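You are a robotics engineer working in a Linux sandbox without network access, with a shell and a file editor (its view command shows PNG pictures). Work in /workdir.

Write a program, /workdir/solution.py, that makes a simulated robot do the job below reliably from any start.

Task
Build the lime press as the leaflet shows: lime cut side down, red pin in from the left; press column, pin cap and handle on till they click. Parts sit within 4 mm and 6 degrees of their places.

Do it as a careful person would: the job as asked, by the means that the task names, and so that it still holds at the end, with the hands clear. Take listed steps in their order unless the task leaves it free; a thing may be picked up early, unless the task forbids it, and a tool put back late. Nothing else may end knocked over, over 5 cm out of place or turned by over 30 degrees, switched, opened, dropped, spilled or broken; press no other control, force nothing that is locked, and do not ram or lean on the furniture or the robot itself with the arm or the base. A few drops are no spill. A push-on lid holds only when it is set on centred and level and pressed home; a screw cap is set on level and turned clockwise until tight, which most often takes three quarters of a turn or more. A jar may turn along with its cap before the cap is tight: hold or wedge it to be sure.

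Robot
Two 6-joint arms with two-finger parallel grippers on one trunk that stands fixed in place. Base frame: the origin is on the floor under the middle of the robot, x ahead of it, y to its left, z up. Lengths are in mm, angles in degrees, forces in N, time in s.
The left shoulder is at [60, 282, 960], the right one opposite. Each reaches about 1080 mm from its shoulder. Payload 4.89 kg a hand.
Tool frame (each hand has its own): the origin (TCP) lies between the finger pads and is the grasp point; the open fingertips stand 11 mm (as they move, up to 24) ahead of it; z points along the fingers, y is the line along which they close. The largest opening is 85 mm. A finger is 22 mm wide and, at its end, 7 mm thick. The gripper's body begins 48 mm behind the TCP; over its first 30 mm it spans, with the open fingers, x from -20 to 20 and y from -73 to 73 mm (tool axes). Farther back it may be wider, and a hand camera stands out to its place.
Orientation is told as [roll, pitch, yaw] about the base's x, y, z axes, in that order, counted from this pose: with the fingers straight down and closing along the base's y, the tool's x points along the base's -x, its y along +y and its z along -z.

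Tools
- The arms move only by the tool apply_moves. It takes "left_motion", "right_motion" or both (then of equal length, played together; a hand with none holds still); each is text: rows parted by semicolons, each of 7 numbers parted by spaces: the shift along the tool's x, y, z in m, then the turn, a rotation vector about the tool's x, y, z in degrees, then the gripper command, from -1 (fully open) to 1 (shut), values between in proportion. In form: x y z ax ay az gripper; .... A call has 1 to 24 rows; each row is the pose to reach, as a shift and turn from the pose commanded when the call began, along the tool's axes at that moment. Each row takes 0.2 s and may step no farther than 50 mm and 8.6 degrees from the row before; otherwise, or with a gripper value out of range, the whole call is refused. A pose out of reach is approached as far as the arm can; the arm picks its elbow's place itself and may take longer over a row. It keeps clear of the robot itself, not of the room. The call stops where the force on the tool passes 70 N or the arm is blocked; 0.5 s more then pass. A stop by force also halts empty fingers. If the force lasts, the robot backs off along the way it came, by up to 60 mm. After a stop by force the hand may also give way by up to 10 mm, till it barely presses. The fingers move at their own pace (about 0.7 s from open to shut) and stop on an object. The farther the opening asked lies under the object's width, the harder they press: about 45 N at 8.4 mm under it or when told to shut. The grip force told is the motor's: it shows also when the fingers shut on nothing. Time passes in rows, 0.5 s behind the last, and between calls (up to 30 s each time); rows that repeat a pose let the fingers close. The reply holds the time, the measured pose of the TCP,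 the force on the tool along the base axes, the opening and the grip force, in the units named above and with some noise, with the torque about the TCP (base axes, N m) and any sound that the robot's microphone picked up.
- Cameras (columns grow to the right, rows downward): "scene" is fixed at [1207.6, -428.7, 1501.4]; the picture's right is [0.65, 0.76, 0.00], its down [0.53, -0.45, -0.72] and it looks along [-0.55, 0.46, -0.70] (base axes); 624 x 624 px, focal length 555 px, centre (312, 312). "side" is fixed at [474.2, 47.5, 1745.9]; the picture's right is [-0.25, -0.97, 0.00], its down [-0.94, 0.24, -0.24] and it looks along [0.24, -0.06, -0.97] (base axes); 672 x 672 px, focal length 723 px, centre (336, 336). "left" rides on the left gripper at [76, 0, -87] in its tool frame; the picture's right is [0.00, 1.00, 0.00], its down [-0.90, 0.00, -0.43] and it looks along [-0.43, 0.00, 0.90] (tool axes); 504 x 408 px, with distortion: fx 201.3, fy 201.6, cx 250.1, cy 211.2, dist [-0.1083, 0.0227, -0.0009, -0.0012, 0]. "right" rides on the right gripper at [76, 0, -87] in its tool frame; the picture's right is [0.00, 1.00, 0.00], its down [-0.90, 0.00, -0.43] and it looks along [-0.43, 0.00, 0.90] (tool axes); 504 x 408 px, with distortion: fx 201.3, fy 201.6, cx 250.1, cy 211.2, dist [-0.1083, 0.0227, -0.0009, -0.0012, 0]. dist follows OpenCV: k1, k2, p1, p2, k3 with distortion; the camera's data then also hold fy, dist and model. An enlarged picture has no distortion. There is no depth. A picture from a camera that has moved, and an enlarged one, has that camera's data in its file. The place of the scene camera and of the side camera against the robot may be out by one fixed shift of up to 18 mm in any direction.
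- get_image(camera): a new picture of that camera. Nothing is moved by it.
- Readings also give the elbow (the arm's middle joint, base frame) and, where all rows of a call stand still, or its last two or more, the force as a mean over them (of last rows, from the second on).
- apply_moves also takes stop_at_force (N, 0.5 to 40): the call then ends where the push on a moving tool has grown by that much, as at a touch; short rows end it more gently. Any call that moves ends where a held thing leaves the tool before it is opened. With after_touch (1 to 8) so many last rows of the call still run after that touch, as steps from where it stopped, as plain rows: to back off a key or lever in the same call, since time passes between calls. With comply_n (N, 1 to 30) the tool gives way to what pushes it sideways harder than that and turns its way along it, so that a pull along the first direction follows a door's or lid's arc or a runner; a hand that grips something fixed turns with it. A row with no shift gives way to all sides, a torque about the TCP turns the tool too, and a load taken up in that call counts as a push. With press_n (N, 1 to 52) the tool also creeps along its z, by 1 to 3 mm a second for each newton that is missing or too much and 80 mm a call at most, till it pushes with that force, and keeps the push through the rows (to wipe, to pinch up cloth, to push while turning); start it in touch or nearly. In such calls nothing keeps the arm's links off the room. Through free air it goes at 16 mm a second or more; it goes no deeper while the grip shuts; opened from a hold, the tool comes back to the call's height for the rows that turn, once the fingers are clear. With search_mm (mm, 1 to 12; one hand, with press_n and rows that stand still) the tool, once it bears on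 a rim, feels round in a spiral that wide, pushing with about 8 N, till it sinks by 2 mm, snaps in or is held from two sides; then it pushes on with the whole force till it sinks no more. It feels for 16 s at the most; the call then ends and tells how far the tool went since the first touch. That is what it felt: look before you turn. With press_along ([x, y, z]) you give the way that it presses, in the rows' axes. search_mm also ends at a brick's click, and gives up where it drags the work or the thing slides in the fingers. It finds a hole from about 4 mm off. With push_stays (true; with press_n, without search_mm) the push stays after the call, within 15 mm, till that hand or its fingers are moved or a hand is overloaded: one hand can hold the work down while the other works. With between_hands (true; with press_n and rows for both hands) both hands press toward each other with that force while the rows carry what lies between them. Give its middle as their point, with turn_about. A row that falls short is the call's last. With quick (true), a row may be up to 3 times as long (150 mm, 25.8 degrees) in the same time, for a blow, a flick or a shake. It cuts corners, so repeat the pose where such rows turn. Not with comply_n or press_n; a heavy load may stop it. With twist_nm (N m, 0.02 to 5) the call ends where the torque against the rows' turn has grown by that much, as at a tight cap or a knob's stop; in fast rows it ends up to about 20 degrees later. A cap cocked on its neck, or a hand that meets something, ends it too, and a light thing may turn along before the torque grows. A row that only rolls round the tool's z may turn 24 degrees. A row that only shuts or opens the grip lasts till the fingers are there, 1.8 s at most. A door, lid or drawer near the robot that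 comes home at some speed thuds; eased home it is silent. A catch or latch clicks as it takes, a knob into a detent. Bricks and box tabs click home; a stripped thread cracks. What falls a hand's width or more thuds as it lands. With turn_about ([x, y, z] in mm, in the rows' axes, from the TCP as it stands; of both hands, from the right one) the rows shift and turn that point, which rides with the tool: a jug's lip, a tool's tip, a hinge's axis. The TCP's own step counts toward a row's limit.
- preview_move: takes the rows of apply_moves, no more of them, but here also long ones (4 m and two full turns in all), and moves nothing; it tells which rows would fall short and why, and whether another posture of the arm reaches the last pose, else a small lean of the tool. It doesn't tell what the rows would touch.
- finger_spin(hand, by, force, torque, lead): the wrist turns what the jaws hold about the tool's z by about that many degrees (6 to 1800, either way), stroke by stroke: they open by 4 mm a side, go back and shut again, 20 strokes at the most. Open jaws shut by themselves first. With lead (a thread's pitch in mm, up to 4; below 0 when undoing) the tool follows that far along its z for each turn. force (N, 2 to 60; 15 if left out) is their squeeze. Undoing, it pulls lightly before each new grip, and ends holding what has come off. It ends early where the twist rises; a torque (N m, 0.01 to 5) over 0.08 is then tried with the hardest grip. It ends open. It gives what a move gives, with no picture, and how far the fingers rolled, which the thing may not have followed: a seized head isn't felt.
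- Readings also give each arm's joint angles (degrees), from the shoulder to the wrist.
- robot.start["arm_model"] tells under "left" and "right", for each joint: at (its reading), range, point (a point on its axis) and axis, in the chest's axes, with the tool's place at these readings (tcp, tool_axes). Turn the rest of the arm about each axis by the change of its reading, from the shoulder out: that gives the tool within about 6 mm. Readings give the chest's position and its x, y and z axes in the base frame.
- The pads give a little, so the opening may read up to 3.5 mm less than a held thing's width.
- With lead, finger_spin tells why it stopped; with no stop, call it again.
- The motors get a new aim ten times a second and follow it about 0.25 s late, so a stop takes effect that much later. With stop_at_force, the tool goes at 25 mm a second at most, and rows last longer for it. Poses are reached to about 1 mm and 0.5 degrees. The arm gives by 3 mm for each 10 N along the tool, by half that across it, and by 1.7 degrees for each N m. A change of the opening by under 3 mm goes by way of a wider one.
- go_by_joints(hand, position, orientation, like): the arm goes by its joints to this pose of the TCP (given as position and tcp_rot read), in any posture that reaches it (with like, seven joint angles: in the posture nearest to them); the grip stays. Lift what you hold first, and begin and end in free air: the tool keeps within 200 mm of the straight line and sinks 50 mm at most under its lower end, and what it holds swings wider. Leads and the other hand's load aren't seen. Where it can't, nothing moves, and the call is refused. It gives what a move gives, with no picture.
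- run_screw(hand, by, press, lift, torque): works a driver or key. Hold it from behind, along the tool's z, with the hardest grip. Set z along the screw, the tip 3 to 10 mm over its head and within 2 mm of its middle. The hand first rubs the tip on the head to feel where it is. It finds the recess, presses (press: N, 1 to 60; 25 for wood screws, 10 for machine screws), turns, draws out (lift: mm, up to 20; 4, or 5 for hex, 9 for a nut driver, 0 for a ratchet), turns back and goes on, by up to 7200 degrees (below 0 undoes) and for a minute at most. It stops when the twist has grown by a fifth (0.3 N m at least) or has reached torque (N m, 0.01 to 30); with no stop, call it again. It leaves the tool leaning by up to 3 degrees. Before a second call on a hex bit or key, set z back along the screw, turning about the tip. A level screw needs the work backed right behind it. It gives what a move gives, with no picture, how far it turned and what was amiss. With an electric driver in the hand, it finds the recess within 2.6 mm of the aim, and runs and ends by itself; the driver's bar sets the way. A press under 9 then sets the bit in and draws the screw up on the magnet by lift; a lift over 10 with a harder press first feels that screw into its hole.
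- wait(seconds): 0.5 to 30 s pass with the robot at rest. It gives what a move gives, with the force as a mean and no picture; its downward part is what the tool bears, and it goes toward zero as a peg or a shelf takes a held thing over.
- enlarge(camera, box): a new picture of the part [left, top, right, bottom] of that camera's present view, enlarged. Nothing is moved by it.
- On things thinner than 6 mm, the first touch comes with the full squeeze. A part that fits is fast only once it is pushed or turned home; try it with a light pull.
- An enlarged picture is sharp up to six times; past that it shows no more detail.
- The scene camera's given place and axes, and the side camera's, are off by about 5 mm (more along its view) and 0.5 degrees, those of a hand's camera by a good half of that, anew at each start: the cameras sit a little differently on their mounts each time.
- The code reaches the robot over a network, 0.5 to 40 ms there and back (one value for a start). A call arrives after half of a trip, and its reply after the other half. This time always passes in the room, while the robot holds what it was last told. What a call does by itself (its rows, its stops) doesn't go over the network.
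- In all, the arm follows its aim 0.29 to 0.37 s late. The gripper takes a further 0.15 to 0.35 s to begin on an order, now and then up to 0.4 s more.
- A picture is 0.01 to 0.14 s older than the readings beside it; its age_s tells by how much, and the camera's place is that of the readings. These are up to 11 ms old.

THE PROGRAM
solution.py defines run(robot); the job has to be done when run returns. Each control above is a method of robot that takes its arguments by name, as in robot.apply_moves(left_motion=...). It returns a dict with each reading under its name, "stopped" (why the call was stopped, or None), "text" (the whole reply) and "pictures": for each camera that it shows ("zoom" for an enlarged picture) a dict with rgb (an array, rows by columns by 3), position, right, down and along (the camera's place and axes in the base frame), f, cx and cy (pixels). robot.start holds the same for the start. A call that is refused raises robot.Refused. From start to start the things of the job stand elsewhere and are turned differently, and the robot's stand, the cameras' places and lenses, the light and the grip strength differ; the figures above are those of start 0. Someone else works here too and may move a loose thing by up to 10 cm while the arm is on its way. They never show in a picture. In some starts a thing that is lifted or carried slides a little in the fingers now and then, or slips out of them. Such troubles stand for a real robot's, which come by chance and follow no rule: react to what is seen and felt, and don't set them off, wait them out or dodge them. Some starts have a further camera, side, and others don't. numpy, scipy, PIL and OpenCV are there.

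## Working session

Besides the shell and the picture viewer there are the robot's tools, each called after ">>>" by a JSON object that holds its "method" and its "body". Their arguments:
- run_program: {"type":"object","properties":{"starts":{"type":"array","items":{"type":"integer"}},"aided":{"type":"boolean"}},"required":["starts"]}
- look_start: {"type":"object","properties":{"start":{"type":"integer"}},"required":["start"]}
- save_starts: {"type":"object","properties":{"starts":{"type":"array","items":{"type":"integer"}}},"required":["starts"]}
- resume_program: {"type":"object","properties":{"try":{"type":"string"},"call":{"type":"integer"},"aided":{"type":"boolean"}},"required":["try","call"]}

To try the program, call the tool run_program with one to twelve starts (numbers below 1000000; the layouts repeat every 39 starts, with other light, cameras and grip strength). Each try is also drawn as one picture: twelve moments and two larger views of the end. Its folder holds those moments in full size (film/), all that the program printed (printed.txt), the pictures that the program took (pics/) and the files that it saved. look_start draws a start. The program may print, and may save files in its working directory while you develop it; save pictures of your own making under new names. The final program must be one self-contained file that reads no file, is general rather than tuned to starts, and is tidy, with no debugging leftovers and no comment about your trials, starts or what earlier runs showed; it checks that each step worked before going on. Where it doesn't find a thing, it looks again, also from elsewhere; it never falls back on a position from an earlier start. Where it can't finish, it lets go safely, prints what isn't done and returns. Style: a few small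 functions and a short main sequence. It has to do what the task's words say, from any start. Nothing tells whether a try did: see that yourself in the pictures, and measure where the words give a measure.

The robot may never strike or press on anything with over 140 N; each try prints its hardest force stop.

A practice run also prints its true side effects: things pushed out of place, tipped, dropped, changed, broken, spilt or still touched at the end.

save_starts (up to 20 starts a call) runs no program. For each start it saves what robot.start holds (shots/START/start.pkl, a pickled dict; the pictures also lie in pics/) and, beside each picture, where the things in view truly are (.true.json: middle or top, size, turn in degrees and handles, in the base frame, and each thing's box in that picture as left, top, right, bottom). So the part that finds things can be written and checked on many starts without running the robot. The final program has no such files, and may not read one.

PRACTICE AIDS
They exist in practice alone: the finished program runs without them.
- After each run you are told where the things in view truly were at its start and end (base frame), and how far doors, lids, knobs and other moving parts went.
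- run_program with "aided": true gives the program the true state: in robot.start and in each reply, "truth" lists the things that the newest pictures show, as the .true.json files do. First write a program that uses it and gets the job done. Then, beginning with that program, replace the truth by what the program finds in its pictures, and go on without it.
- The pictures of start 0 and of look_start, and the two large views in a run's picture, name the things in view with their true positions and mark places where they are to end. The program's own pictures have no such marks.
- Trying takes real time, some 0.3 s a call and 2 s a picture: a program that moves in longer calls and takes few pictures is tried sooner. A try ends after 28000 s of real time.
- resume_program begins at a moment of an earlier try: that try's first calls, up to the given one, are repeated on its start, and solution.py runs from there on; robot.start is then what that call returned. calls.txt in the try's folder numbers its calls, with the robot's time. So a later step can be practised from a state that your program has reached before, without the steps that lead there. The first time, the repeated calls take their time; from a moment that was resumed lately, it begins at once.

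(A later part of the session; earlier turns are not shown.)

>>> {"method": "run_program", "body": {"starts": [14,33,4,5,8,21,17,23,25,26,28,29], "aided": true}}

```text
start 14: the program ran to its end; ended at 695 s after 356 calls; force stops 0; side effects: none; picture: runs/042_start14/film.png
truly, at the start (base frame, mm): press base middle [725.0, 14.0, 749.0], turned -96.0 degrees; juice beaker middle [705.0, -356.0, 766.0], turned 150.0 degrees; ring bracket middle [661.0, 349.0, 757.0], turned 109.0 degrees; press funnel middle [738.0, 167.0, 762.0], turned 154.0 degrees; press strainer middle [744.0, -202.0, 753.0], turned 6.0 degrees; key lime half middle [793.0, -356.0, 751.0], turned 13.0 degrees; press lever middle [751.0, -125.0, 759.0], turned -90.0 degrees; pivot pin middle [652.0, 161.0, 756.0], turned 90.0 degrees; press column middle [879.0, 45.0, 812.0], turned -74.0 degrees; pin cap middle [624.0, -135.0, 756.0], turned 94.0 degrees; lever handle middle [652.0, -185.0, 757.0], turned -90.0 degrees; left press parts tray middle [712.0, 210.0, 754.0], turned -90.0 degrees; right press parts tray middle [712.0, -180.0, 748.0], turned -90.0 degrees; lime press leaflet middle [1033.0, 125.0, 873.0], turned -87.0 degrees
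truly, at the end (base frame, mm): press base middle [725.0, 14.0, 749.0], turned -96.0 degrees; juice beaker middle [705.0, 17.0, 778.0], turned -170.0 degrees; ring bracket middle [736.0, 13.0, 838.0], turned -96.0 degrees; press funnel middle [705.0, 17.0, 826.0], turned 138.0 degrees; press strainer middle [705.0, 17.0, 843.0], turned 30.0 degrees; key lime half middle [706.0, 16.0, 857.0], turned 9.0 degrees; press lever middle [723.0, 14.0, 873.0], turned -95.0 degrees; pivot pin middle [780.0, 11.0, 879.0], turned -160.0 degrees; press column middle [779.0, 9.0, 818.0], turned -96.0 degrees; pin cap middle [778.0, -14.0, 879.0], turned -27.0 degrees; lever handle middle [646.0, 22.0, 875.0], turned -95.0 degrees
The press is built.
clock 695 cpu 116

start 33: the program ran to its end; ended at 894 s after 430 calls; force stops 0; side effects: none; picture: runs/042_start33/film.png
truly, at the start (base frame, mm): press base middle [851.0, -85.0, 749.0], turned -101.0 degrees; juice beaker middle [1028.0, -149.0, 766.0], turned -93.0 degrees; ring bracket middle [814.0, 150.0, 762.0], turned -90.0 degrees; press funnel middle [1022.0, 147.0, 757.0], turned 134.0 degrees; press strainer middle [740.0, -446.0, 748.0], turned -87.0 degrees; key lime half middle [882.0, -339.0, 756.0], turned 91.0 degrees; press lever middle [901.0, -225.0, 759.0], turned -90.0 degrees; pivot pin middle [802.0, 61.0, 756.0], turned 90.0 degrees; press column middle [873.0, 60.0, 817.0], turned 67.0 degrees; pin cap middle [774.0, -235.0, 756.0], turned 93.0 degrees; lever handle middle [802.0, -285.0, 757.0], turned -90.0 degrees; right press parts tray middle [862.0, -280.0, 748.0], turned -90.0 degrees
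truly, at the end (base frame, mm): press base middle [812.0, -87.0, 749.0], turned -100.0 degrees; juice beaker middle [791.0, -83.0, 778.0], turned -91.0 degrees; ring bracket middle [823.0, -90.0, 838.0], turned -100.0 degrees; press funnel middle [791.0, -85.0, 826.0], turned 99.0 degrees; press strainer middle [792.0, -84.0, 843.0], turned -51.0 degrees; key lime half middle [792.0, -84.0, 857.0], turned 100.0 degrees; press lever middle [810.0, -87.0, 873.0], turned -100.0 degrees; pivot pin middle [866.0, -95.0, 878.0], turned -11.0 degrees; press column middle [866.0, -97.0, 818.0], turned 80.0 degrees; pin cap middle [862.0, -119.0, 878.0], turned -175.0 degrees; lever handle middle [733.0, -74.0, 875.0], turned -100.0 degrees
add part: the lime has slid too far into the hand
The press is built.
clock 894 cpu 159

start 4: the program ran to its end; ended at 843 s after 407 calls; force stops 0; side effects: none; picture: runs/042_start4/film.png
truly, at the start (base frame, mm): press base middle [893.0, -33.0, 749.0], turned -93.0 degrees; juice beaker middle [944.0, -275.0, 771.0], turned -90.0 degrees; ring bracket middle [814.0, 200.0, 762.0], turned -90.0 degrees; press funnel middle [903.0, 86.0, 762.0], turned 74.0 degrees; press strainer middle [839.0, -294.0, 753.0], turned 0.0 degrees; key lime half middle [718.0, -374.0, 751.0], turned 65.0 degrees; press lever middle [901.0, -175.0, 759.0], turned -90.0 degrees; pivot pin middle [802.0, 111.0, 756.0], turned 90.0 degrees; press column middle [1054.0, 217.0, 812.0], turned 58.0 degrees; pin cap middle [774.0, -185.0, 756.0], turned 95.0 degrees; lever handle middle [802.0, -235.0, 757.0], turned -90.0 degrees; right press parts tray middle [862.0, -230.0, 748.0], turned -90.0 degrees; left press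 parts tray middle [862.0, 160.0, 754.0], turned -90.0 degrees
truly, at the end (base frame, mm): press base middle [886.0, -33.0, 749.0], turned -93.0 degrees; juice beaker middle [866.0, -32.0, 778.0], turned -63.0 degrees; ring bracket middle [897.0, -34.0, 838.0], turned -92.0 degrees; press funnel middle [866.0, -32.0, 826.0], turned 117.0 degrees; press strainer middle [867.0, -32.0, 843.0], turned 28.0 degrees; key lime half middle [866.0, -32.0, 857.0], turned 108.0 degrees; press lever middle [884.0, -34.0, 873.0], turned -92.0 degrees; pivot pin middle [941.0, -34.0, 879.0], turned -3.0 degrees; press column middle [940.0, -36.0, 818.0], turned 88.0 degrees; pin cap middle [940.0, -59.0, 879.0], turned -4.0 degrees; lever handle middle [806.0, -30.0, 875.0], turned -92.0 degrees
add part: the strainer is no longer where it was
The press is built.
clock 843 cpu 163

start 5: the program ran to its end; ended at 775 s after 389 calls; force stops 0; side effects: none; picture: runs/042_start5/film.png
truly, at the start (base frame, mm): press base middle [858.0, 15.0, 749.0], turned -75.0 degrees; juice beaker middle [890.0, -204.0, 771.0], turned -16.0 degrees; ring bracket middle [764.0, 250.0, 762.0], turned -90.0 degrees; press funnel middle [876.0, 365.0, 756.0], turned -77.0 degrees; press strainer middle [890.0, -308.0, 748.0], turned 159.0 degrees; key lime half middle [667.0, -309.0, 751.0], turned -14.0 degrees; press lever middle [851.0, -125.0, 759.0], turned -90.0 degrees; pivot pin middle [752.0, 161.0, 756.0], turned 90.0 degrees; press column middle [716.0, -24.0, 812.0], turned 31.0 degrees; pin cap middle [724.0, -135.0, 756.0], turned 96.0 degrees; lever handle middle [752.0, -185.0, 757.0], turned -90.0 degrees; right press parts tray middle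 [812.0, -180.0, 748.0], turned -90.0 degrees; left press parts tray middle [812.0, 210.0, 754.0], turned -90.0 degrees
truly, at the end (base frame, mm): press base middle [858.0, 15.0, 749.0], turned -75.0 degrees; juice beaker middle [839.0, 10.0, 778.0], turned -1.0 degrees; ring bracket middle [869.0, 18.0, 838.0], turned -75.0 degrees; press funnel middle [839.0, 10.0, 826.0], turned -108.0 degrees; press strainer middle [838.0, 10.0, 843.0], turned -97.0 degrees; key lime half middle [839.0, 10.0, 857.0], turned 15.0 degrees; press lever middle [856.0, 15.0, 873.0], turned -76.0 degrees; pivot pin middle [911.0, 31.0, 879.0], turned 14.0 degrees; press column middle [911.0, 29.0, 818.0], turned 105.0 degrees; pin cap middle [917.0, 7.0, 879.0], turned 14.0 degrees; lever handle middle [781.0, -4.0, 875.0], turned -76.0 degrees
add part: the fingers missed the pin
The press is built.
clock 775 cpu 145

start 8: the program ran to its end; ended at 661 s after 344 calls; force stops 0; side effects: none; picture: runs/042_start8/film.png
truly, at the start (base frame, mm): press base middle [849.0, -37.0, 749.0], turned -98.0 degrees; juice beaker middle [619.0, -380.0, 766.0], turned -52.0 degrees; ring bracket middle [714.0, 200.0, 762.0], turned -90.0 degrees; press funnel middle [918.0, 184.0, 757.0], turned -74.0 degrees; press strainer middle [920.0, -154.0, 748.0], turned 89.0 degrees; key lime half middle [715.0, -289.0, 756.0], turned 40.0 degrees; press lever middle [801.0, -175.0, 759.0], turned -90.0 degrees; pivot pin middle [702.0, 111.0, 756.0], turned 90.0 degrees; press column middle [668.0, -58.0, 812.0], turned 56.0 degrees; pin cap middle [674.0, -185.0, 756.0], turned 90.0 degrees; lever handle middle [702.0, -235.0, 757.0], turned -90.0 degrees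; left press parts tray middle [762.0, 160.0, 754.0], turned -90.0 degrees; right press parts tray middle [762.0, -230.0, 748.0], turned -90.0 degrees
truly, at the end (base frame, mm): press base middle [849.0, -37.0, 749.0], turned -98.0 degrees; juice beaker middle [829.0, -35.0, 778.0], turned -30.0 degrees; ring bracket middle [860.0, -39.0, 838.0], turned -98.0 degrees; press funnel middle [829.0, -34.0, 826.0], turned -77.0 degrees; press strainer middle [829.0, -33.0, 843.0], turned 96.0 degrees; key lime half middle [829.0, -34.0, 857.0], turned 4.0 degrees; press lever middle [847.0, -37.0, 873.0], turned -98.0 degrees; pivot pin middle [903.0, -43.0, 878.0], turned -9.0 degrees; press column middle [903.0, -45.0, 818.0], turned 82.0 degrees; pin cap middle [900.0, -68.0, 878.0], turned -9.0 degrees; lever handle middle [769.0, -25.0, 875.0], turned -98.0 degrees
The press is built.
clock 660 cpu 120

start 21: the program ran to its end; ended at 706 s after 351 calls; force stops 0; side effects: none; picture: runs/042_start21/film.png
truly, at the start (base frame, mm): press base middle [753.0, 25.0, 749.0], turned -92.0 degrees; juice beaker middle [877.0, -171.0, 766.0], turned 54.0 degrees; ring bracket middle [664.0, 250.0, 762.0], turned -90.0 degrees; press funnel middle [673.0, 378.0, 756.0], turned 109.0 degrees; press strainer middle [829.0, -307.0, 748.0], turned -89.0 degrees; key lime half middle [607.0, -16.0, 751.0], turned -86.0 degrees; press lever middle [751.0, -125.0, 759.0], turned -90.0 degrees; pivot pin middle [652.0, 161.0, 756.0], turned 90.0 degrees; press column middle [594.0, 81.0, 812.0], turned 41.0 degrees; pin cap middle [624.0, -135.0, 756.0], turned 94.0 degrees; lever handle middle [652.0, -185.0, 757.0], turned -90.0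 degrees; right press parts tray middle [712.0, -180.0, 748.0], turned -90.0 degrees; left press parts tray middle [712.0, 210.0, 754.0], turned -90.0 degrees
truly, at the end (base frame, mm): press base middle [753.0, 26.0, 749.0], turned -92.0 degrees; juice beaker middle [734.0, 26.0, 778.0], turned 68.0 degrees; ring bracket middle [765.0, 25.0, 838.0], turned -92.0 degrees; press funnel middle [734.0, 26.0, 826.0], turned 77.0 degrees; press strainer middle [733.0, 25.0, 843.0], turned -15.0 degrees; key lime half middle [734.0, 25.0, 857.0], turned -72.0 degrees; press lever middle [752.0, 25.0, 873.0], turned -92.0 degrees; pivot pin middle [809.0, 25.0, 878.0], turned -78.0 degrees; press column middle [808.0, 24.0, 818.0], turned 88.0 degrees; pin cap middle [808.0, 0.0, 879.0], turned -152.0 degrees; lever handle middle [674.0, 27.0, 875.0], turned -92.0 degrees
The press is built.
clock 706 cpu 116

start 17: the program ran to its end; ended at 640 s after 336 calls; force stops 0; side effects: none; picture: runs/042_start17/film.png
truly, at the start (base frame, mm): press base middle [802.0, -78.0, 749.0], turned -90.0 degrees; juice beaker middle [652.0, -423.0, 766.0], turned 146.0 degrees; ring bracket middle [764.0, 90.0, 762.0], turned -5.0 degrees; press funnel middle [921.0, 52.0, 757.0], turned -14.0 degrees; press strainer middle [769.0, -407.0, 748.0], turned -28.0 degrees; key lime half middle [640.0, -121.0, 751.0], turned 179.0 degrees; press lever middle [801.0, -225.0, 759.0], turned -90.0 degrees; pivot pin middle [702.0, 61.0, 756.0], turned 90.0 degrees; press column middle [948.0, 188.0, 812.0], turned -102.0 degrees; pin cap middle [674.0, -235.0, 756.0], turned 92.0 degrees; lever handle middle [702.0, -285.0, 757.0], turned -90.0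 degrees; left press parts tray middle [762.0, 110.0, 754.0], turned -90.0 degrees; right press parts tray middle [762.0, -280.0, 748.0], turned -90.0 degrees
truly, at the end (base frame, mm): press base middle [801.0, -78.0, 749.0], turned -90.0 degrees; juice beaker middle [782.0, -78.0, 778.0], turned 160.0 degrees; ring bracket middle [813.0, -78.0, 838.0], turned -90.0 degrees; press funnel middle [781.0, -78.0, 826.0], turned -30.0 degrees; press strainer middle [781.0, -77.0, 843.0], turned 61.0 degrees; key lime half middle [782.0, -78.0, 857.0], turned 177.0 degrees; press lever middle [800.0, -78.0, 873.0], turned -90.0 degrees; pivot pin middle [856.0, -76.0, 878.0], turned 0.0 degrees; press column middle [856.0, -78.0, 818.0], turned -90.0 degrees; pin cap middle [857.0, -101.0, 878.0], turned -180.0 degrees; lever handle middle [721.0, -79.0, 875.0], turned -90.0 degrees
The press is built.
clock 640 cpu 106

start 23: the program ran to its end; ended at 652 s after 335 calls; force stops 0; side effects: none; picture: runs/042_start23/film.png
truly, at the start (base frame, mm): press base middle [772.0, -4.0, 749.0], turned -90.0 degrees; juice beaker middle [738.0, -200.0, 771.0], turned -122.0 degrees; ring bracket middle [664.0, 250.0, 762.0], turned -90.0 degrees; press funnel middle [834.0, 340.0, 757.0], turned 140.0 degrees; press strainer middle [718.0, -363.0, 748.0], turned 95.0 degrees; key lime half middle [819.0, -329.0, 751.0], turned -42.0 degrees; press lever middle [751.0, -125.0, 759.0], turned -90.0 degrees; pivot pin middle [652.0, 161.0, 756.0], turned 90.0 degrees; press column middle [701.0, 167.0, 817.0], turned -75.0 degrees; pin cap middle [624.0, -135.0, 756.0], turned 94.0 degrees; lever handle middle [652.0, -185.0, 757.0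], turned -90.0 degrees; right press parts tray middle [712.0, -180.0, 748.0], turned -90.0 degrees; left press parts tray middle [712.0, 210.0, 754.0], turned -90.0 degrees
truly, at the end (base frame, mm): press base middle [772.0, -4.0, 749.0], turned -90.0 degrees; juice beaker middle [751.0, -5.0, 778.0], turned -103.0 degrees; ring bracket middle [783.0, -5.0, 838.0], turned -90.0 degrees; press funnel middle [752.0, -4.0, 826.0], turned 36.0 degrees; press strainer middle [752.0, -4.0, 843.0], turned 156.0 degrees; key lime half middle [753.0, -5.0, 857.0], turned -27.0 degrees; press lever middle [770.0, -5.0, 873.0], turned -90.0 degrees; pivot pin middle [827.0, -3.0, 878.0], turned -120.0 degrees; press column middle [827.0, -5.0, 818.0], turned -90.0 degrees; pin cap middle [827.0, -28.0, 879.0], turned -41.0 degrees; lever handle middle [692.0, -5.0, 875.0], turned -90.0 degrees
The press is built.
clock 652 cpu 112

start 25: the program ran to its end; ended at 657 s after 339 calls; force stops 0; side effects: none; picture: runs/042_start25/film.png
truly, at the start (base frame, mm): press base middle [736.0, 25.0, 749.0], turned -86.0 degrees; juice beaker middle [573.0, -42.0, 766.0], turned 120.0 degrees; ring bracket middle [664.0, 250.0, 762.0], turned -90.0 degrees; press funnel middle [779.0, 351.0, 756.0], turned 0.0 degrees; press strainer middle [901.0, -207.0, 748.0], turned -178.0 degrees; key lime half middle [562.0, 34.0, 751.0], turned 89.0 degrees; press lever middle [751.0, -125.0, 759.0], turned -90.0 degrees; pivot pin middle [652.0, 161.0, 756.0], turned 90.0 degrees; press column middle [819.0, 179.0, 817.0], turned 5.0 degrees; pin cap middle [624.0, -135.0, 756.0], turned 92.0 degrees; lever handle middle [652.0, -185.0, 757.0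], turned -90.0 degrees; left press parts tray middle [712.0, 210.0, 754.0], turned -90.0 degrees; right press parts tray middle [712.0, -180.0, 748.0], turned -90.0 degrees
truly, at the end (base frame, mm): press base middle [736.0, 25.0, 749.0], turned -86.0 degrees; juice beaker middle [717.0, 23.0, 778.0], turned 154.0 degrees; ring bracket middle [748.0, 26.0, 838.0], turned -86.0 degrees; press funnel middle [717.0, 24.0, 826.0], turned -26.0 degrees; press strainer middle [717.0, 24.0, 843.0], turned -161.0 degrees; key lime half middle [717.0, 23.0, 857.0], turned 78.0 degrees; press lever middle [735.0, 24.0, 873.0], turned -86.0 degrees; pivot pin middle [791.0, 31.0, 879.0], turned -150.0 degrees; press column middle [791.0, 29.0, 818.0], turned -86.0 degrees; pin cap middle [793.0, 6.0, 879.0], turned -137.0 degrees; lever handle middle [657.0, 19.0, 875.0], turned -86.0 degrees
The press is built.
clock 658 cpu 116

start 26: the program ran to its end; ended at 797 s after 392 calls; force stops 0; side effects: none; picture: runs/042_start26/film.png
truly, at the start (base frame, mm): press base middle [779.0, 15.0, 749.0], turned -95.0 degrees; juice beaker middle [780.0, -191.0, 771.0], turned -99.0 degrees; ring bracket middle [714.0, 250.0, 762.0], turned -90.0 degrees; press funnel middle [800.0, 354.0, 756.0], turned 146.0 degrees; press strainer middle [604.0, -32.0, 748.0], turned -109.0 degrees; key lime half middle [733.0, -356.0, 751.0], turned -15.0 degrees; press lever middle [801.0, -125.0, 759.0], turned -90.0 degrees; pivot pin middle [702.0, 161.0, 756.0], turned 90.0 degrees; press column middle [917.0, 323.0, 812.0], turned -176.0 degrees; pin cap middle [674.0, -135.0, 756.0], turned 93.0 degrees; lever handle middle [702.0, -185.0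, 757.0], turned -90.0 degrees; right press parts tray middle [763.0, -181.0, 748.0], turned -90.0 degrees; left press parts tray middle [762.0, 210.0, 754.0], turned -90.0 degrees
truly, at the end (base frame, mm): press base middle [779.0, 15.0, 749.0], turned -95.0 degrees; juice beaker middle [759.0, 17.0, 778.0], turned -74.0 degrees; ring bracket middle [791.0, 14.0, 838.0], turned -95.0 degrees; press funnel middle [760.0, 18.0, 826.0], turned 126.0 degrees; press strainer middle [760.0, 17.0, 843.0], turned -100.0 degrees; key lime half middle [760.0, 17.0, 857.0], turned 82.0 degrees; press lever middle [778.0, 15.0, 873.0], turned -95.0 degrees; pivot pin middle [835.0, 12.0, 878.0], turned -140.0 degrees; press column middle [834.0, 10.0, 818.0], turned -95.0 degrees; pin cap middle [832.0, -13.0, 879.0], turned -138.0 degrees; lever handle middle [700.0, 22.0, 875.0], turned -95.0 degrees
add part: the lime is no longer where it was
The press is built.
clock 797 cpu 153

start 28: the program ran to its end; ended at 1214 s after 488 calls; force stops 0; side effects: none; picture: runs/042_start28/film.png
truly, at the start (base frame, mm): press base middle [696.0, 19.0, 749.0], turned -87.0 degrees; juice beaker middle [807.0, -234.0, 771.0], turned -17.0 degrees; ring bracket middle [664.0, 250.0, 762.0], turned -90.0 degrees; press funnel middle [871.0, 43.0, 756.0], turned -73.0 degrees; press strainer middle [733.0, -328.0, 748.0], turned 35.0 degrees; key lime half middle [594.0, -318.0, 751.0], turned 165.0 degrees; press lever middle [751.0, -125.0, 759.0], turned -90.0 degrees; pivot pin middle [652.0, 161.0, 756.0], turned 90.0 degrees; press column middle [819.0, 144.0, 817.0], turned 92.0 degrees; pin cap middle [624.0, -135.0, 756.0], turned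 98.0 degrees; lever handle middle [652.0, -185.0, 757.0], turned -90.0 degrees; left press parts tray middle [712.0, 210.0, 754.0], turned -90.0 degrees; right press parts tray middle [712.0, -180.0, 748.0], turned -90.0 degrees
truly, at the end (base frame, mm): press base middle [697.0, 19.0, 749.0], turned -87.0 degrees; juice beaker middle [676.0, 18.0, 778.0], turned -15.0 degrees; ring bracket middle [708.0, 20.0, 838.0], turned -87.0 degrees; press funnel middle [677.0, 19.0, 826.0], turned -72.0 degrees; press strainer middle [677.0, 19.0, 843.0], turned 81.0 degrees; key lime half middle [678.0, 18.0, 858.0], turned 174.0 degrees; press lever middle [820.0, -112.0, 761.0], turned 152.0 degrees; pivot pin middle [652.0, 161.0, 756.0], turned 89.0 degrees; press column middle [751.0, 22.0, 818.0], turned 93.0 degrees; pin cap middle [624.0, -135.0, 756.0], turned 98.0 degrees; lever handle middle [652.0, -185.0, 757.0], turned -90.0 degrees
add part: the bracket has slipped from the left hand
add part: the strainer has slipped from the right hand
add part: the lime has slipped from the right hand
add part: the lever has slipped from the right hand
add part: the right arm cannot take up a pose
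add part: the right arm cannot take up a pose
add part: the right arm cannot take up a pose
add part: the right arm cannot take up a pose
Stopped: too many attempts. Not done: lever, pin, cap, handle
clock 1214 cpu 444

start 29: the program ran to its end; ended at 869 s after 438 calls; force stops 0; side effects: none; picture: runs/042_start29/film.png
truly, at the start (base frame, mm): press base middle [768.0, 30.0, 749.0], turned -88.0 degrees; juice beaker middle [829.0, -333.0, 766.0], turned 178.0 degrees; ring bracket middle [714.0, 250.0, 762.0], turned -90.0 degrees; press funnel middle [869.0, 288.0, 762.0], turned -73.0 degrees; press strainer middle [947.0, -294.0, 748.0], turned -7.0 degrees; key lime half middle [655.0, -347.0, 751.0], turned -64.0 degrees; press lever middle [801.0, -125.0, 759.0], turned -90.0 degrees; pivot pin middle [702.0, 161.0, 756.0], turned 90.0 degrees; press column middle [921.0, 44.0, 812.0], turned -47.0 degrees; pin cap middle [674.0, -135.0, 756.0], turned 92.0 degrees; lever handle middle [702.0, -185.0, 757.0], turned -90.0 degrees; right press parts tray middle [762.0, -180.0, 748.0], turned -90.0 degrees; left press parts tray middle [762.0, 210.0, 754.0], turned -90.0 degrees
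truly, at the end (base frame, mm): press base middle [768.0, 31.0, 749.0], turned -88.0 degrees; juice beaker middle [748.0, 30.0, 778.0], turned -164.0 degrees; ring bracket middle [779.0, 31.0, 838.0], turned -87.0 degrees; press funnel middle [747.0, 30.0, 826.0], turned -100.0 degrees; press strainer middle [748.0, 30.0, 843.0], turned 28.0 degrees; key lime half middle [748.0, 30.0, 857.0], turned -48.0 degrees; press lever middle [766.0, 31.0, 873.0], turned -88.0 degrees; pivot pin middle [823.0, 35.0, 878.0], turned -142.0 degrees; press column middle [823.0, 33.0, 818.0], turned -87.0 degrees; pin cap middle [824.0, 10.0, 879.0], turned -121.0 degrees; lever handle middle [688.0, 28.0, 875.0], turned -88.0 degrees
add part: the funnel did not go home
add part: the strainer is no longer where it was
The press is built.
clock 869 cpu 163
```

```bash
cd /workdir && grep -n "lever" runs/042_start28/log.txt | head -40; awk 'f||/plan lever/{f=1;print}' runs/042_start28/log.txt | cut -c1-200 | head -90
```

```text
14:  78 find lever [(0.37, 0.76)]
15:  78      vs truth lever [-1.4 -1.  -0.9] 1 tilt 90
176: 928 plan lever ('right', 0.0, 0)
179: 938   seen lever [ 1.5 -0.1  1.2 -0.6 -0.  -1.3] [0.43 0.53]
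180: 938      vs truth lever [0.1 0.2 0.2] -1 tilt 90
181: 938 plan lever ('right', 0.0, 1)
182: 942   confirm lever [-0.3  0.   0.   0.   0.  -0. ] 0.59
185: 948   gauged lever [ 0.5  0.3 -0.1 -0.  -0.   0.2] 0.47
188:add part: the lever has slipped from the right hand
189:1010 find lever [(0.25, 0.57)]
190:1010 studied lever [776.6 -43.3 755.6] up [-0.  -0.1 -1. ] 0.49
191:1010      vs truth lever [ 0.6 -1.3  2.6] -180 tilt 92
192:1010 plan lever None
193:1010 relay lever right 172 w 12 lean 13 70 to [ 767.6 -155.8  865.9] up [ 1.  -0.  -0.2]
194:1049   seen lever [ 0.3 -0.4  0.2 -0.5 -1.1  0.1] [0.51 0.43]
195:1049      vs truth lever [ 0.9 -0.9  3.5] -179 tilt 92
196:1049 plan lever None
197:1049 relay lever right 171 w 12 lean 14 70 to [ 767.6 -155.8  865.9] up [ 1.  -0.  -0.2]
198:1060   confirm lever [ 0.  -0.4  0.   0.   0.   0. ] 0.43
201:1065   gauged lever [-0.3 -0.   0.1 -0.  -0.   0.1] 0.38
204:1127 find lever [(0.29, 0.74)]
205:1127 studied lever [ 819.9 -114.   764. ] up [ 0.1  0.  -1. ] 0.48
206:1127      vs truth lever [-0.1 -2.   3. ] 179 tilt 96
207:1127 plan lever None
208:1127 relay lever right 121 w 42 lean 64 65 to [ 788.9 -147.6  753.9] up [-0.8  0.   0.6]
210:1163 plan lever None
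211:1163 relay lever right 121 w 42 lean 64 65 to [ 788.9 -147.6  753.9] up [-0.8  0.   0.6]
213:1176 plan lever None
214:1176 relay lever right 121 w 42 lean 64 65 to [ 788.9 -147.6  753.9] up [-0.8  0.   0.6]
216:1189 plan lever None
217:1189 relay lever right 121 w 42 lean 64 65 to [ 788.9 -147.6  753.9] up [-0.8  0.   0.6]
219:Stopped: too many attempts. Not done: lever, pin, cap, handle
 928 plan lever ('right', 0.0, 0)
 933   seen column [-1.2  0.8  0.6 -0.1 -0.1  0.1] [0.35 0.50]
 933      vs truth column [ 0.5 -0.3  0.9] -1 tilt 0
 938   seen lever [ 1.5 -0.1  1.2 -0.6 -0.  -1.3] [0.43 0.53]
 938      vs truth lever [0.1 0.2 0.2] -1 tilt 90
 938 plan lever ('right', 0.0, 1)
 942   confirm lever [-0.3  0.   0.   0.   0.  -0. ] 0.59
 946    at r [-0.5 -0.5 -0.8  0.4 -0.1 -0.2] F [0.1, 0.1, -0.8] gap 25.0   #399
 948    shut r F [0.6, 0.2, 0.9] gap 12.2   #400
 948   gauged lever [ 0.5  0.3 -0.1 -0.  -0.   0.2] 0.47
 954    ! DROP at [734.2, -14.1, 947.5] 2.4
 954    ! stopped in row 12 (right hand): the held thing left the tool; the commanded pose is now the measured one #405
add part: the lever has slipped from the right hand
1010 find lever [(0.25, 0.57)]
1010 studied lever [776.6 -43.3 755.6] up [-0.  -0.1 -1. ] 0.49
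1010      vs truth lever [ 0.6 -1.3  2.6] -180 tilt 92
1010 plan lever None
1010 relay lever right 172 w 12 lean 13 70 to [ 767.6 -155.8  865.9] up [ 1.  -0.  -0.2]
1049   seen lever [ 0.3 -0.4  0.2 -0.5 -1.1  0.1] [0.51 0.43]
1049      vs truth lever [ 0.9 -0.9  3.5] -179 tilt 92
1049 plan lever None
1049 relay lever right 171 w 12 lean 14 70 to [ 767.6 -155.8  865.9] up [ 1.  -0.  -0.2]
1060   confirm lever [ 0.  -0.4  0.   0.   0.   0. ] 0.43
1064    at r [-0.4 -0.6 -0.4  0.  -0.3 -0.3] F [-0.3, -0.4, 0.3] gap 25.1   #439
1065    shut r F [0.2, 0.1, 0.3] gap 11.9   #440
1065   gauged lever [-0.3 -0.   0.1 -0.  -0.   0.1] 0.38
1074    down r [-2.  -0.4 -1.3  0.3 -0.  -0.1] F [1.5, -0.1, -0.1] gap 11.9 stopped in row 9 (right hand): the force on the tool changed  #444
1076    ! heard: thud #445
1127 find lever [(0.29, 0.74)]
1127 studied lever [ 819.9 -114.   764. ] up [ 0.1  0.  -1. ] 0.48
1127      vs truth lever [-0.1 -2.   3. ] 179 tilt 96
1127 plan lever None
1127 relay lever right 121 w 42 lean 64 65 to [ 788.9 -147.6  753.9] up [-0.8  0.   0.6]
add part: the right arm cannot take up a pose
1163 plan lever None
1163 relay lever right 121 w 42 lean 64 65 to [ 788.9 -147.6  753.9] up [-0.8  0.   0.6]
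add part: the right arm cannot take up a pose
1176 plan lever None
1176 relay lever right 121 w 42 lean 64 65 to [ 788.9 -147.6  753.9] up [-0.8  0.   0.6]
add part: the right arm cannot take up a pose
1189 plan lever None
1189 relay lever right 121 w 42 lean 64 65 to [ 788.9 -147.6  753.9] up [-0.8  0.   0.6]
add part: the right arm cannot take up a pose
Stopped: too many attempts. Not done: lever, pin, cap, handle
clock 1214 cpu 444
```

View /workdir/runs/042_start28/film.png

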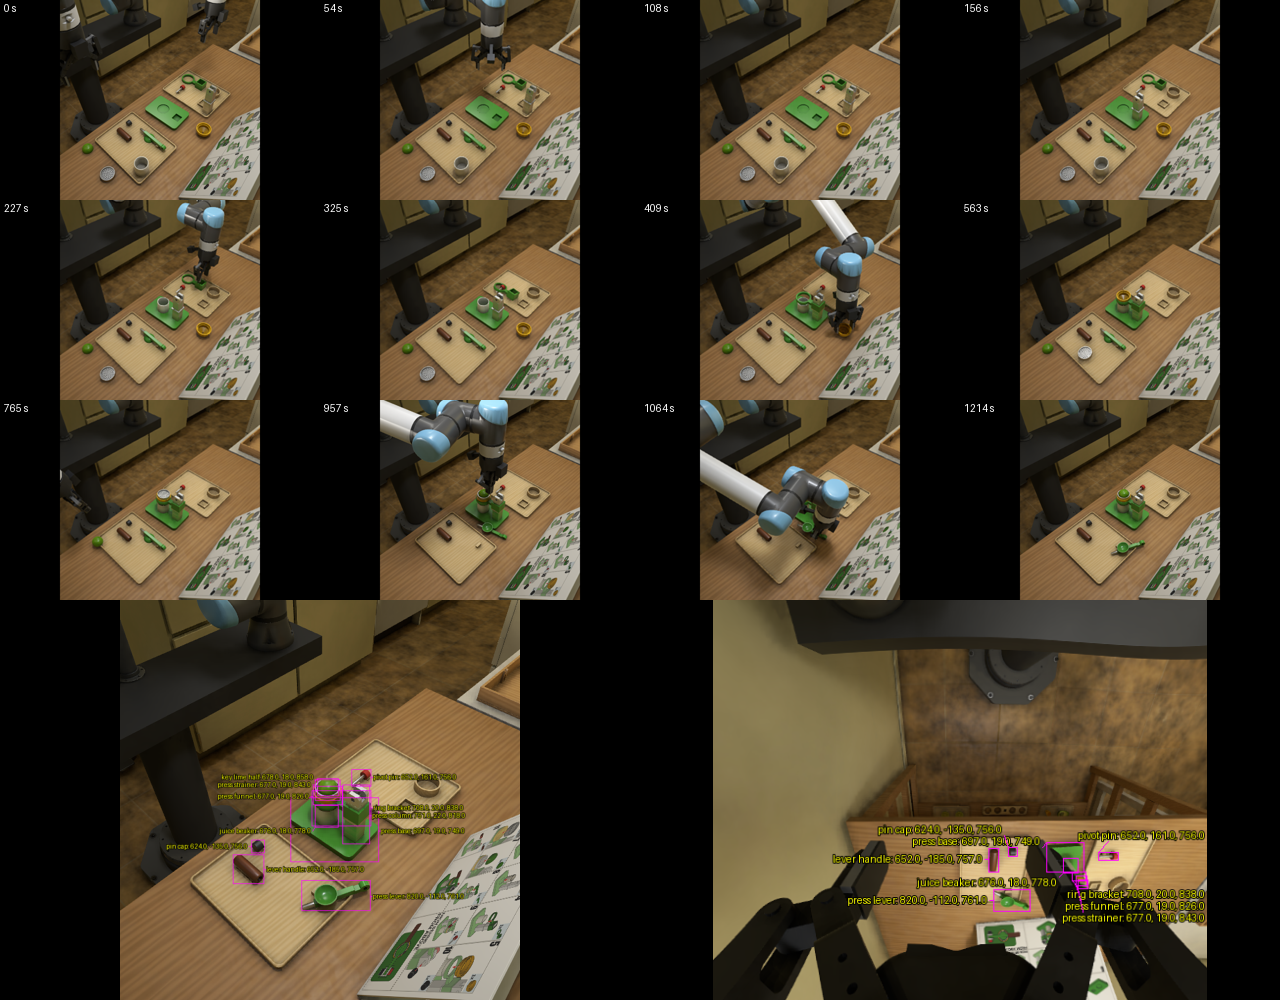

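```bash
cd /workdir && echo S5; grep -B14 -A16 "missed the pin" runs/042_start5/log.txt | cut -c1-170; echo S29;  grep -B40 -A12 "did not go home" runs/042_start29/log.txt | cut -c1-150 | grep -v "round [lr]"; echo S33; grep -B8 -A6 "too far" runs/042_start33/log.txt | cut -c1-170
```

```text
S5
 474    round r [ 1.9 -0.9 17.7] F [0.1, 0.5, -0.9] gap 12.2   #239
 477    press 4 r [ 1.5 -0.6  1.7] F [-0.4, 0.9, -0.6] gap 12.2   #240
 479    press 2 r [ 1.2 -0.5  1.4] F [-1.2, -0.6, 0.6] gap 12.2   #241
 486   seen lever [-1.2  0.2 -2.1 -1.2 -1.4 -0.3] [0.44 0.39]
 486      vs truth lever [-0.6  0.2  0.3] -1 tilt 91
 486 plan pin ('left', 5.0, 28)
 498   seen column [ 1.4 -1.2 -1.2  0.   0.1  0.1] [0.55 0.50]
 498      vs truth column [ 0.9 -1.2 -0.7] 0 tilt 0
 503   seen pin [ 0.1 -0.5 -1.   0.7 -0.  -0.9] [0.71 0.73]
 503      vs truth pin [ 1.  -1.1 -1. ] 0 tilt 90
 503 plan pin ('left', 4.9, 27)
 507   confirm pin [ 0.2  0.1 -0.   0.   0.  -0. ] 0.77
 511    at l [-0.5  0.1 -0.  -0.  -0.   0.1] F [0.0, 0.3, -0.6] gap 34.9   #260
 512    shut l F [0.3, 0.3, 0.1] gap 13.0   #261
add part: the fingers missed the pin
 517 plan pin ('left', 4.9, 27)
 522   seen column [ 0.1 -0.  -0.1 -0.   0.  -0.1] [0.56 0.58]
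 522      vs truth column [ 1.  -1.2 -0.8] 0 tilt 0
 527   seen pin [-7.9  4.7 -0.5 -1.5 -0.  -0.5] [0.07 0.12]
 572 find pin [(0.33, 0.62)]
 572 studied pin [753.6 243.8 752.1] up [-0.   0.2  1. ] 0.49
 572      vs truth pin [ 0.6 -1.2 -0.9] 70 tilt 100
 572 plan pin ('left', 3.7, 16)
 608   seen column [-0.1 -0.1 -0.3  0.  -0.  -0.1] [0.59 0.57]
 608      vs truth column [ 1.  -1.3 -1.1] 0 tilt 0
 613   seen pin [ 0.4 -0.8 -0.6 -1.6  0.   0.6] [0.75 0.67]
 613      vs truth pin [ 1.1 -2.  -1.2] 71 tilt 100
 613 plan pin ('left', 3.9, 17)
 617   confirm pin [ 0.2 -0.3  0.  -0.  -0.  -0. ] 0.73
 621    at l [-0.5 -0.7  0.7 -0.1 -0.2  0. ] F [0.2, 0.0, -1.1] gap 35.5   #307
 623    shut l F [0.1, -0.1, 0.3] gap 22.1   #308
S29
 205    shut r F [0.9, -0.7, 1.0] gap 49.3   #100
 205   gauged beaker [ 0.  -0.6  0.2 -0.   0.   0. ] 0.62
 213   held beaker [-0.2 -0.1 -0.1 -0.   0.   0. ] [-0.2 -0.1 -0.1  0.  -0.  -0. ] [0.83 0.83]
 218    feel r [ 0.6 -0.5  1.4] F [0.6, 0.8, -0.7] gap 49.3 stopped in row 7 (right hand): the force on the tool changed  #107
 220    press 2 r [0.8 0.1 0.5] F [0.0, -0.1, 2.4] gap 49.3   #108
 228   seen beaker [ -0.    0.3  -0.1   0.2  -0.2 -14.9] [0.48 0.58]
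 228      vs truth beaker [ 0.3 -0.6  0.7]  tilt 0
 228 plan bracket ('left', 1.1, 10)
 240   seen column [-0.1 -0.4  0.1  0.1  0.   0.1] [0.47 0.46]
 240      vs truth column [-0.7  0.4  0.4] 0 tilt 0
 246   seen bracket [ 0.3 -0.5 -0.3  0.6 -0.1  0.2] [0.54 0.57]
 246      vs truth bracket [-1.4  0.4 -0.5] 0 tilt 0
 246 plan bracket ('left', 1.1, 10)
 250   confirm bracket [-0.  -0.2  0.  -0.   0.  -0.1] 0.48
 254    at l [-0.3  0.2  0.6 -0.   0.2  0.3] F [-0.1, -0.1, -0.5] gap 52.4   #127
 255    shut l F [-0.5, 0.4, 0.5] gap 39.5   #128
 255   gauged bracket [ 0.3  0.2 -0.2  0.   0.  -0.1] 0.47
 263   held bracket [ 0.1  0.2 -0.1  0.1  0.1 -0.1] [ 0.1  0.2 -0.1  0.2  0.2 -0.1] [0.59 0.59]
 270    feel l [-0.9  0.3 49.9] F [0.0, -0.4, -0.5] gap 39.5 stopped in row 17 (left hand): the force on the tool changed  #136
 275    press 4 l [-0.8  0.1 35. ] F [2.6, -1.7, 0.5] gap 39.5   #137
 279    press 4 l [-0.7  0.  23.9] F [2.8, -1.5, -0.1] gap 39.5   #138
 282    press 4 l [-0.7  0.1 11.1] F [-0.1, -0.5, -1.7] gap 39.5   #139
 284    press 4 l [-0.9 -0.   1. ] F [0.9, -0.6, -1.7] gap 39.5   #140
 286    press 2 l [-0.9  0.1  0.7] F [2.9, -1.5, 2.9] gap 39.5   #141
 294   seen bracket [ 0.7  0.2 -0.6  0.3  0.3  0.1] [0.58 0.55]
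 294      vs truth bracket [-0.7  0.5 -0.9] 0 tilt 0
 294 plan funnel ('left', 0.0, 2)
 302   seen bracket [-0.4 -0.   0.  -0.  -0.  -0.1] [0.66 0.59]
 302      vs truth bracket [-1.   0.5 -0.9] 0 tilt 0
 308   seen funnel [-0.8 -1.5  1.6  0.3 -0.3 -0. ] [0.62 0.74]
 308      vs truth funnel [-0.7  0.2 -0.4]  tilt 2
 308 plan funnel ('left', 0.0, 2)
 315   confirm funnel [ 0.2 -0.1  0.1  0.  -0.  -0. ] 0.75
 318    at l [-0.   0.1  1.7  0.1 -0.1 -0.1] F [0.9, 0.1, -0.4] gap 72.7   #159
 321    shut l F [0.1, -1.2, 0.6] gap 58.9   #160
 321   gauged funnel [-0.4  0.4  0.  -0.1  0.1 -0. ] 0.63
 328   held funnel [-0.  -0.4  0.  -0.1  0.   0. ] [-0.  -0.4  0.   0.   0.1 -0. ] [0.77 0.78]
 334    feel l [ 0.5 -0.1  6.3] F [0.2, 0.0, 0.4] gap 58.9 stopped in row 10 (left hand): the force on the tool changed  #167
 336    press 4 l [ 0.4 -0.   6. ] F [3.9, -1.6, 3.2] gap 58.9   #168
 338    press 2 l [ 0.3 -0.   6.1] F [3.1, -2.0, 2.5] gap 58.9   #169
add part: the funnel did not go home
 347   seen bracket [ 0.3  0.2 -0.4 -0.  -0.  -0. ] [0.63 0.51]
 347      vs truth bracket [-0.7  0.7 -0.3] 0 tilt 1
 350   held funnel [ 0.1 -0.1  0.3 -0.   0.2 -0. ] [ 0.3 -0.1 -0.3  0.2  1.8  0. ] [0.60 0.74]
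 356    feel l [ 0.1 -0.2  0.1] F [-0.4, -0.4, 2.1] gap 58.9   #181
 358    press 2 l [-0.1 -0.2  0. ] F [-0.6, 0.2, 0.6] gap 58.9   #182
 365   seen funnel [ 0.6  0.2 -0.8  0.  -1.5 30. ] [0.75 0.74]
 365      vs truth funnel [-0.7  0.2 -0.3]  tilt 1
 365 plan strainer ('right', 0.6, 10)
 378   seen funnel [ 1.  -0.8 -0.3  0.   0.   0. ] [0.75 0.75]
 378      vs truth funnel [ 0.3 -0.6 -0.6]  tilt 1
 384   seen strainer [ 2.7 -2.7 -1.3 -0.2 -0.9 -0. ] [0.48 0.59]
 384      vs truth strainer [ 0.1 -0.7 -0.3]  tilt 0
S33
 433      vs truth lime [0.3 0.4 1.1]  tilt 0
 433 plan lime ('right', 1.3, 0)
 439   confirm lime [-0.1 -0.   0.  -0.  -0.   0. ] 0.75
 443    at r [-1.6  0.   0.6 -0.1 -0.1 -0. ] F [-0.2, -0.4, 0.5] gap 55.2   #221
 444    shut r F [-0.3, 0.2, -0.3] gap 40.0   #222
 444   gauged lime [ 0.9  0.5 -0.  -0.   0.   0. ] 0.77
 452   held lime [-0. -0.  0. -0.  0.  0.] [-0.3 -0.3 -4.2 -0.   0.   0. ] [0.13 0.78]
 461    down r [-0.7  1.1 -3.   0.1 -0.4 -0.3] F [-0.1, 1.2, 0.6] gap 40.0 stopped in row 9 (right hand): the force on the tool changed  #228
add part: the lime has slid too far into the hand
 516 find lime [(0.69, 0.73)]
 516 studied lime [ 881.7 -337.5  756.9] up [0.1 0.1 1. ] 0.78
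 589 find lime [(0.52, 0.73)]
 589 studied lime [ 881.2 -336.4  757.8] up [ 0.1 -0.   1. ] 0.63
 589      vs truth lime [-0.8  0.6  1.8]  tilt 0
 589 plan lime ('right', 1.2, 6)
```

```bash
cd /workdir && grep -h "  held" runs/042_*/log.txt | awk '{print}' | cut -c1-150 | sort -k3,3 | python3 -c "
import sys,re
import numpy as np
for l in sys.stdin:
    v=[np.array(x.split(),float) for x in re.findall(r'\[([^\]]*)\]',l)]
    if v[2][1]>v[2][0]+0.02 or v[2].max()<0.55: print(l.strip())
"; grep -c "round [lr]" runs/042_*/log.txt
```

```text
189   held beaker [-0.3 -0.3 -0.2 -0.   0.1  0. ] [-0.3 -0.3 -0.2  0.1  0.1 -0. ] [0.78 0.81]
190   held beaker [-0.1  0.2 -0.2  0.1  0.  -0. ] [ 0.   0.2 -0.3  0.1  0.1 -0. ] [0.81 0.84]
190   held beaker [-0.3  0.  -0.1  0.1  0.  -0. ] [-0.9 -0.2  0.1 -0.2  0.5  0.1] [0.58 0.75]
220   held beaker [ 0.  -0.1 -0.   0.  -0.  -0. ] [ 9.5 -0.1 15.9 -0.  -0.5  0. ] [0.23 0.74]
234   held bracket [-0.4 -0.2  0.  -0.   0.  -0.1] [-0.4 -0.2 -0.3 -0.1 -0.3 -0.1] [0.52 0.51]
243   held bracket [-0.2 -0.2  0.1 -0.1  0.   0.1] [ 0.9 -0.4  1.9 -0.2 -4.5 -0.4] [0.24 0.53]
248   held bracket [ 0.1 -0.3  0.1 -0.2 -0.   0.1] [ 1.2 -1.   1.5  0.7 -0.3  0.6] [0.25 0.62]
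544   held cap [-0.1 -0.1 -0.1 -0.   0.  -0. ] [-0.5 -0.3 -0.9 -0.1 -2.9 -0.2] [0.41 0.63]
557   held cap [ 0.   0.1 -0.   0.  -0.   0. ] [ 0.   0.5  0.   0.2 -0.1  0.3] [0.50 0.70]
558   held cap [ 0.1 -0.1  0.  -0.  -0.  -0. ] [ 0.1 -0.4  0.1 -0.1 -0.1 -0.2] [0.54 0.63]
608   held cap [-0.2 -0.  -0.1 -0.   0.  -0. ] [-0.5 -0.1 -0.8 -0.  -3.1 -0. ] [0.53 0.62]
681   held cap [-0.1 -0.1 -0.1 -0.   0.  -0. ] [-0.4 -0.5 -0.7 -0.  -0.1 -0. ] [0.44 0.69]
698   held cap [-0.  -0.2 -0.  -0.   0.  -0. ] [-0.2 -0.4 -0.1 -0.1  0.2 -0.3] [0.54 0.66]
747   held cap [-0.1  0.1 -0.1  0.   0.   0. ] [-0.2  0.1 -0.2  0.   0.2  0.1] [0.71 0.74]
770   held cap [ 0.1  0.   0.1  0.  -0.   0. ] [ 0.2  0.1  0.2 -0.  -0.3 -0. ] [0.61 0.65]
794   held cap [ 0. -0. -0. -0.  0. -0.] [ 0.4 -0.2  0.8 -0.  -2.9 -0.1] [0.50 0.73]
134   held column [-0.2 -0.3 -0.  -0.1  0.1 -0. ] [ 1.  -0.4  4.6 -0.1  0.  -0.2] [0.32 0.57]
135   held column [ 0.1  0.3  0.   0.1 -0.1 -0.1] [-1.4  0.5 -0.5  0.1  0.2 -0.1] [0.23 0.51]
136   held column [-0.1  0.5 -0.   0.1  0.1  0. ] [-0.1  0.5 -0.1 -0.1  0.1 -0.1] [0.59 0.64]
137   held column [ 0.7  0.2  0.1 -0.  -0.2  0. ] [ 1.1  0.3  0.3 -0.1 -0.   0.1] [0.43 0.62]
138   held column [-0.3 -0.3  0.5 -0.1  0.1 -0. ] [-0.5 -0.4  0.8 -0.   0.3  0. ] [0.63 0.68]
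142   held column [-0.2 -0.1 -0.   0.   0.1 -0.1] [-0.3 -1.3 -0.  -0.3  0.2 -0.3] [0.25 0.60]
161   held column [ 0.2 -0.4 -0.1 -0.1 -0.  -0.1] [ 0.4 -0.9 -0.3 -0.1  0.   0. ] [0.40 0.69]
167   held column [ 0.4  0.5  0.   0.1 -0.1 -0. ] [ 0.4  0.6  0.1  0.1  0.  -0.1] [0.57 0.60]
305   held funnel [ 0.  -0.1 -0.   0.  -0.  -0. ] [ 0.5 -1.7 -0.  -0.3 -0.5  0.1] [0.28 0.73]
343   held funnel [-0.6 -0.1 -0.2 -0.   0.2  0. ] [-0.8 -0.6 -0.4 -0.1 -0.2  0.2] [0.66 0.82]
350   held funnel [ 0.1 -0.1  0.3 -0.   0.2 -0. ] [ 0.3 -0.1 -0.3  0.2  1.8  0. ] [0.60 0.74]
819   held handle [-0.2  0.2 -0.2  0.   0.1  0.1] [-0.3  0.3 -0.4  0.   0.1  0.1] [0.58 0.67]
840   held handle [ 0. -0. -0.  0. -0.  0.] [ 0.  -0.1  0.  -0.  -0.2  0.2] [0.68 0.72]
457   held lever [-0.2  0.2  0.1  0.  -0.   0. ] [-0.3  0.2  0.3  0.  -0.2 -0. ] [0.59 0.64]
485   held lever [-0.  -0.   0.1 -0.  -0.1  0. ] [ 0.  -0.1  2.4  0.1 -0.7  0.1] [0.44 0.52]
492   held lever [ 0.  -0.2 -0.  -0.   0.  -0.1] [-0.3 -0.3  1.4  0.  -0.7  0.1] [0.50 0.49]
658   held lever [-0.3  0.1 -0.1  0.   0.1  0.1] [-0.4  0.  -0.7  0.2 -0.2  0.1] [0.54 0.57]
401   held lime [-0.1 -0.1 -0.1 -0.   0.  -0. ] [-0.3 -0.3 -0.2 -0.   0.  -0. ] [0.56 0.68]
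411   held lime [-0.1 -0.  -0.1 -0.   0.  -0. ] [-0.2 -0.  -0.1 -0.   0.   0. ] [0.71 0.74]
415   held lime [-0.   0.1 -0.   0.   0.  -0. ] [-0.1  0.3 -0.   0.   0.  -0. ] [0.57 0.65]
439   held lime [ 0.1  0.2  0.   0.  -0.   0. ] [-0.1  0.3  0.8  0.  -0.   0. ] [0.61 0.69]
452   held lime [-0. -0.  0. -0.  0.  0.] [-0.3 -0.3 -4.2 -0.   0.   0. ] [0.13 0.78]
560   held lime [-0.1 -0.1 -0.  -0.   0.   0. ] [-0.3 -0.6 -0.2 -0.   0.   0. ] [0.33 0.47]
600   held lime [-0.1 -0.1 -0.  -0.   0.   0. ] [-0.3 -0.3 -0.1 -0.   0.   0. ] [0.58 0.67]
613   held lime [ 0.1 -0.   0.1 -0.  -0.   0. ] [-0.1 -0.   0.8  0.   0.   0. ] [0.65 0.69]
642   held lime [ 0. -0.  0. -0. -0. -0.] [-0.3  0.1  2.   0.   0.   0. ] [0.20 0.72]
912   held lime [ 0.1  0.   0.1  0.  -0.   0. ] [-0.1 -0.1  1.  -0.   0.   0. ] [0.51 0.71]
503   held pin [-0.   0.1 -0.   0.   0.   0. ] [-0.1  0.2 -0.1  0.   0.1  0.1] [0.78 0.81]
505   held pin [0.1 0.1 0.1 0.  0.  0. ] [0.2 0.2 0.2 0.  0.1 0.1] [0.71 0.77]
507   held pin [-0.1  0.1 -0.1 -0.   0.  -0. ] [-0.3  0.1 -0.2 -0.   0.1 -0.1] [0.67 0.76]
540   held pin [-0.1  0.  -0.   0.   0.   0. ] [-0.1  0.1 -0.1  0.   0.2  0.1] [0.71 0.75]
696   held pin [-0.   0.1 -0.   0.   0.   0. ] [-0.1  0.1 -0.  -0.  -6.  -0. ] [0.57 0.62]
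738   held pin [0.  0.1 0.  0.  0.  0. ] [-0.1  0.3 -0.1  0.2  3.2  0.3] [0.58 0.65]
369   held strainer [ 0.   0.3  0.   0.  -0.  -0. ] [ 0.2  1.  -0.2  0.3 -0.2 -0.1] [0.45 0.72]
runs/042_start14/log.txt:7
runs/042_start17/log.txt:0
runs/042_start21/log.txt:0
runs/042_start23/log.txt:0
runs/042_start25/log.txt:0
runs/042_start26/log.txt:0
runs/042_start28/log.txt:0
runs/042_start29/log.txt:7
runs/042_start33/log.txt:0
runs/042_start4/log.txt:7
runs/042_start5/log.txt:6
runs/042_start8/log.txt:6
```

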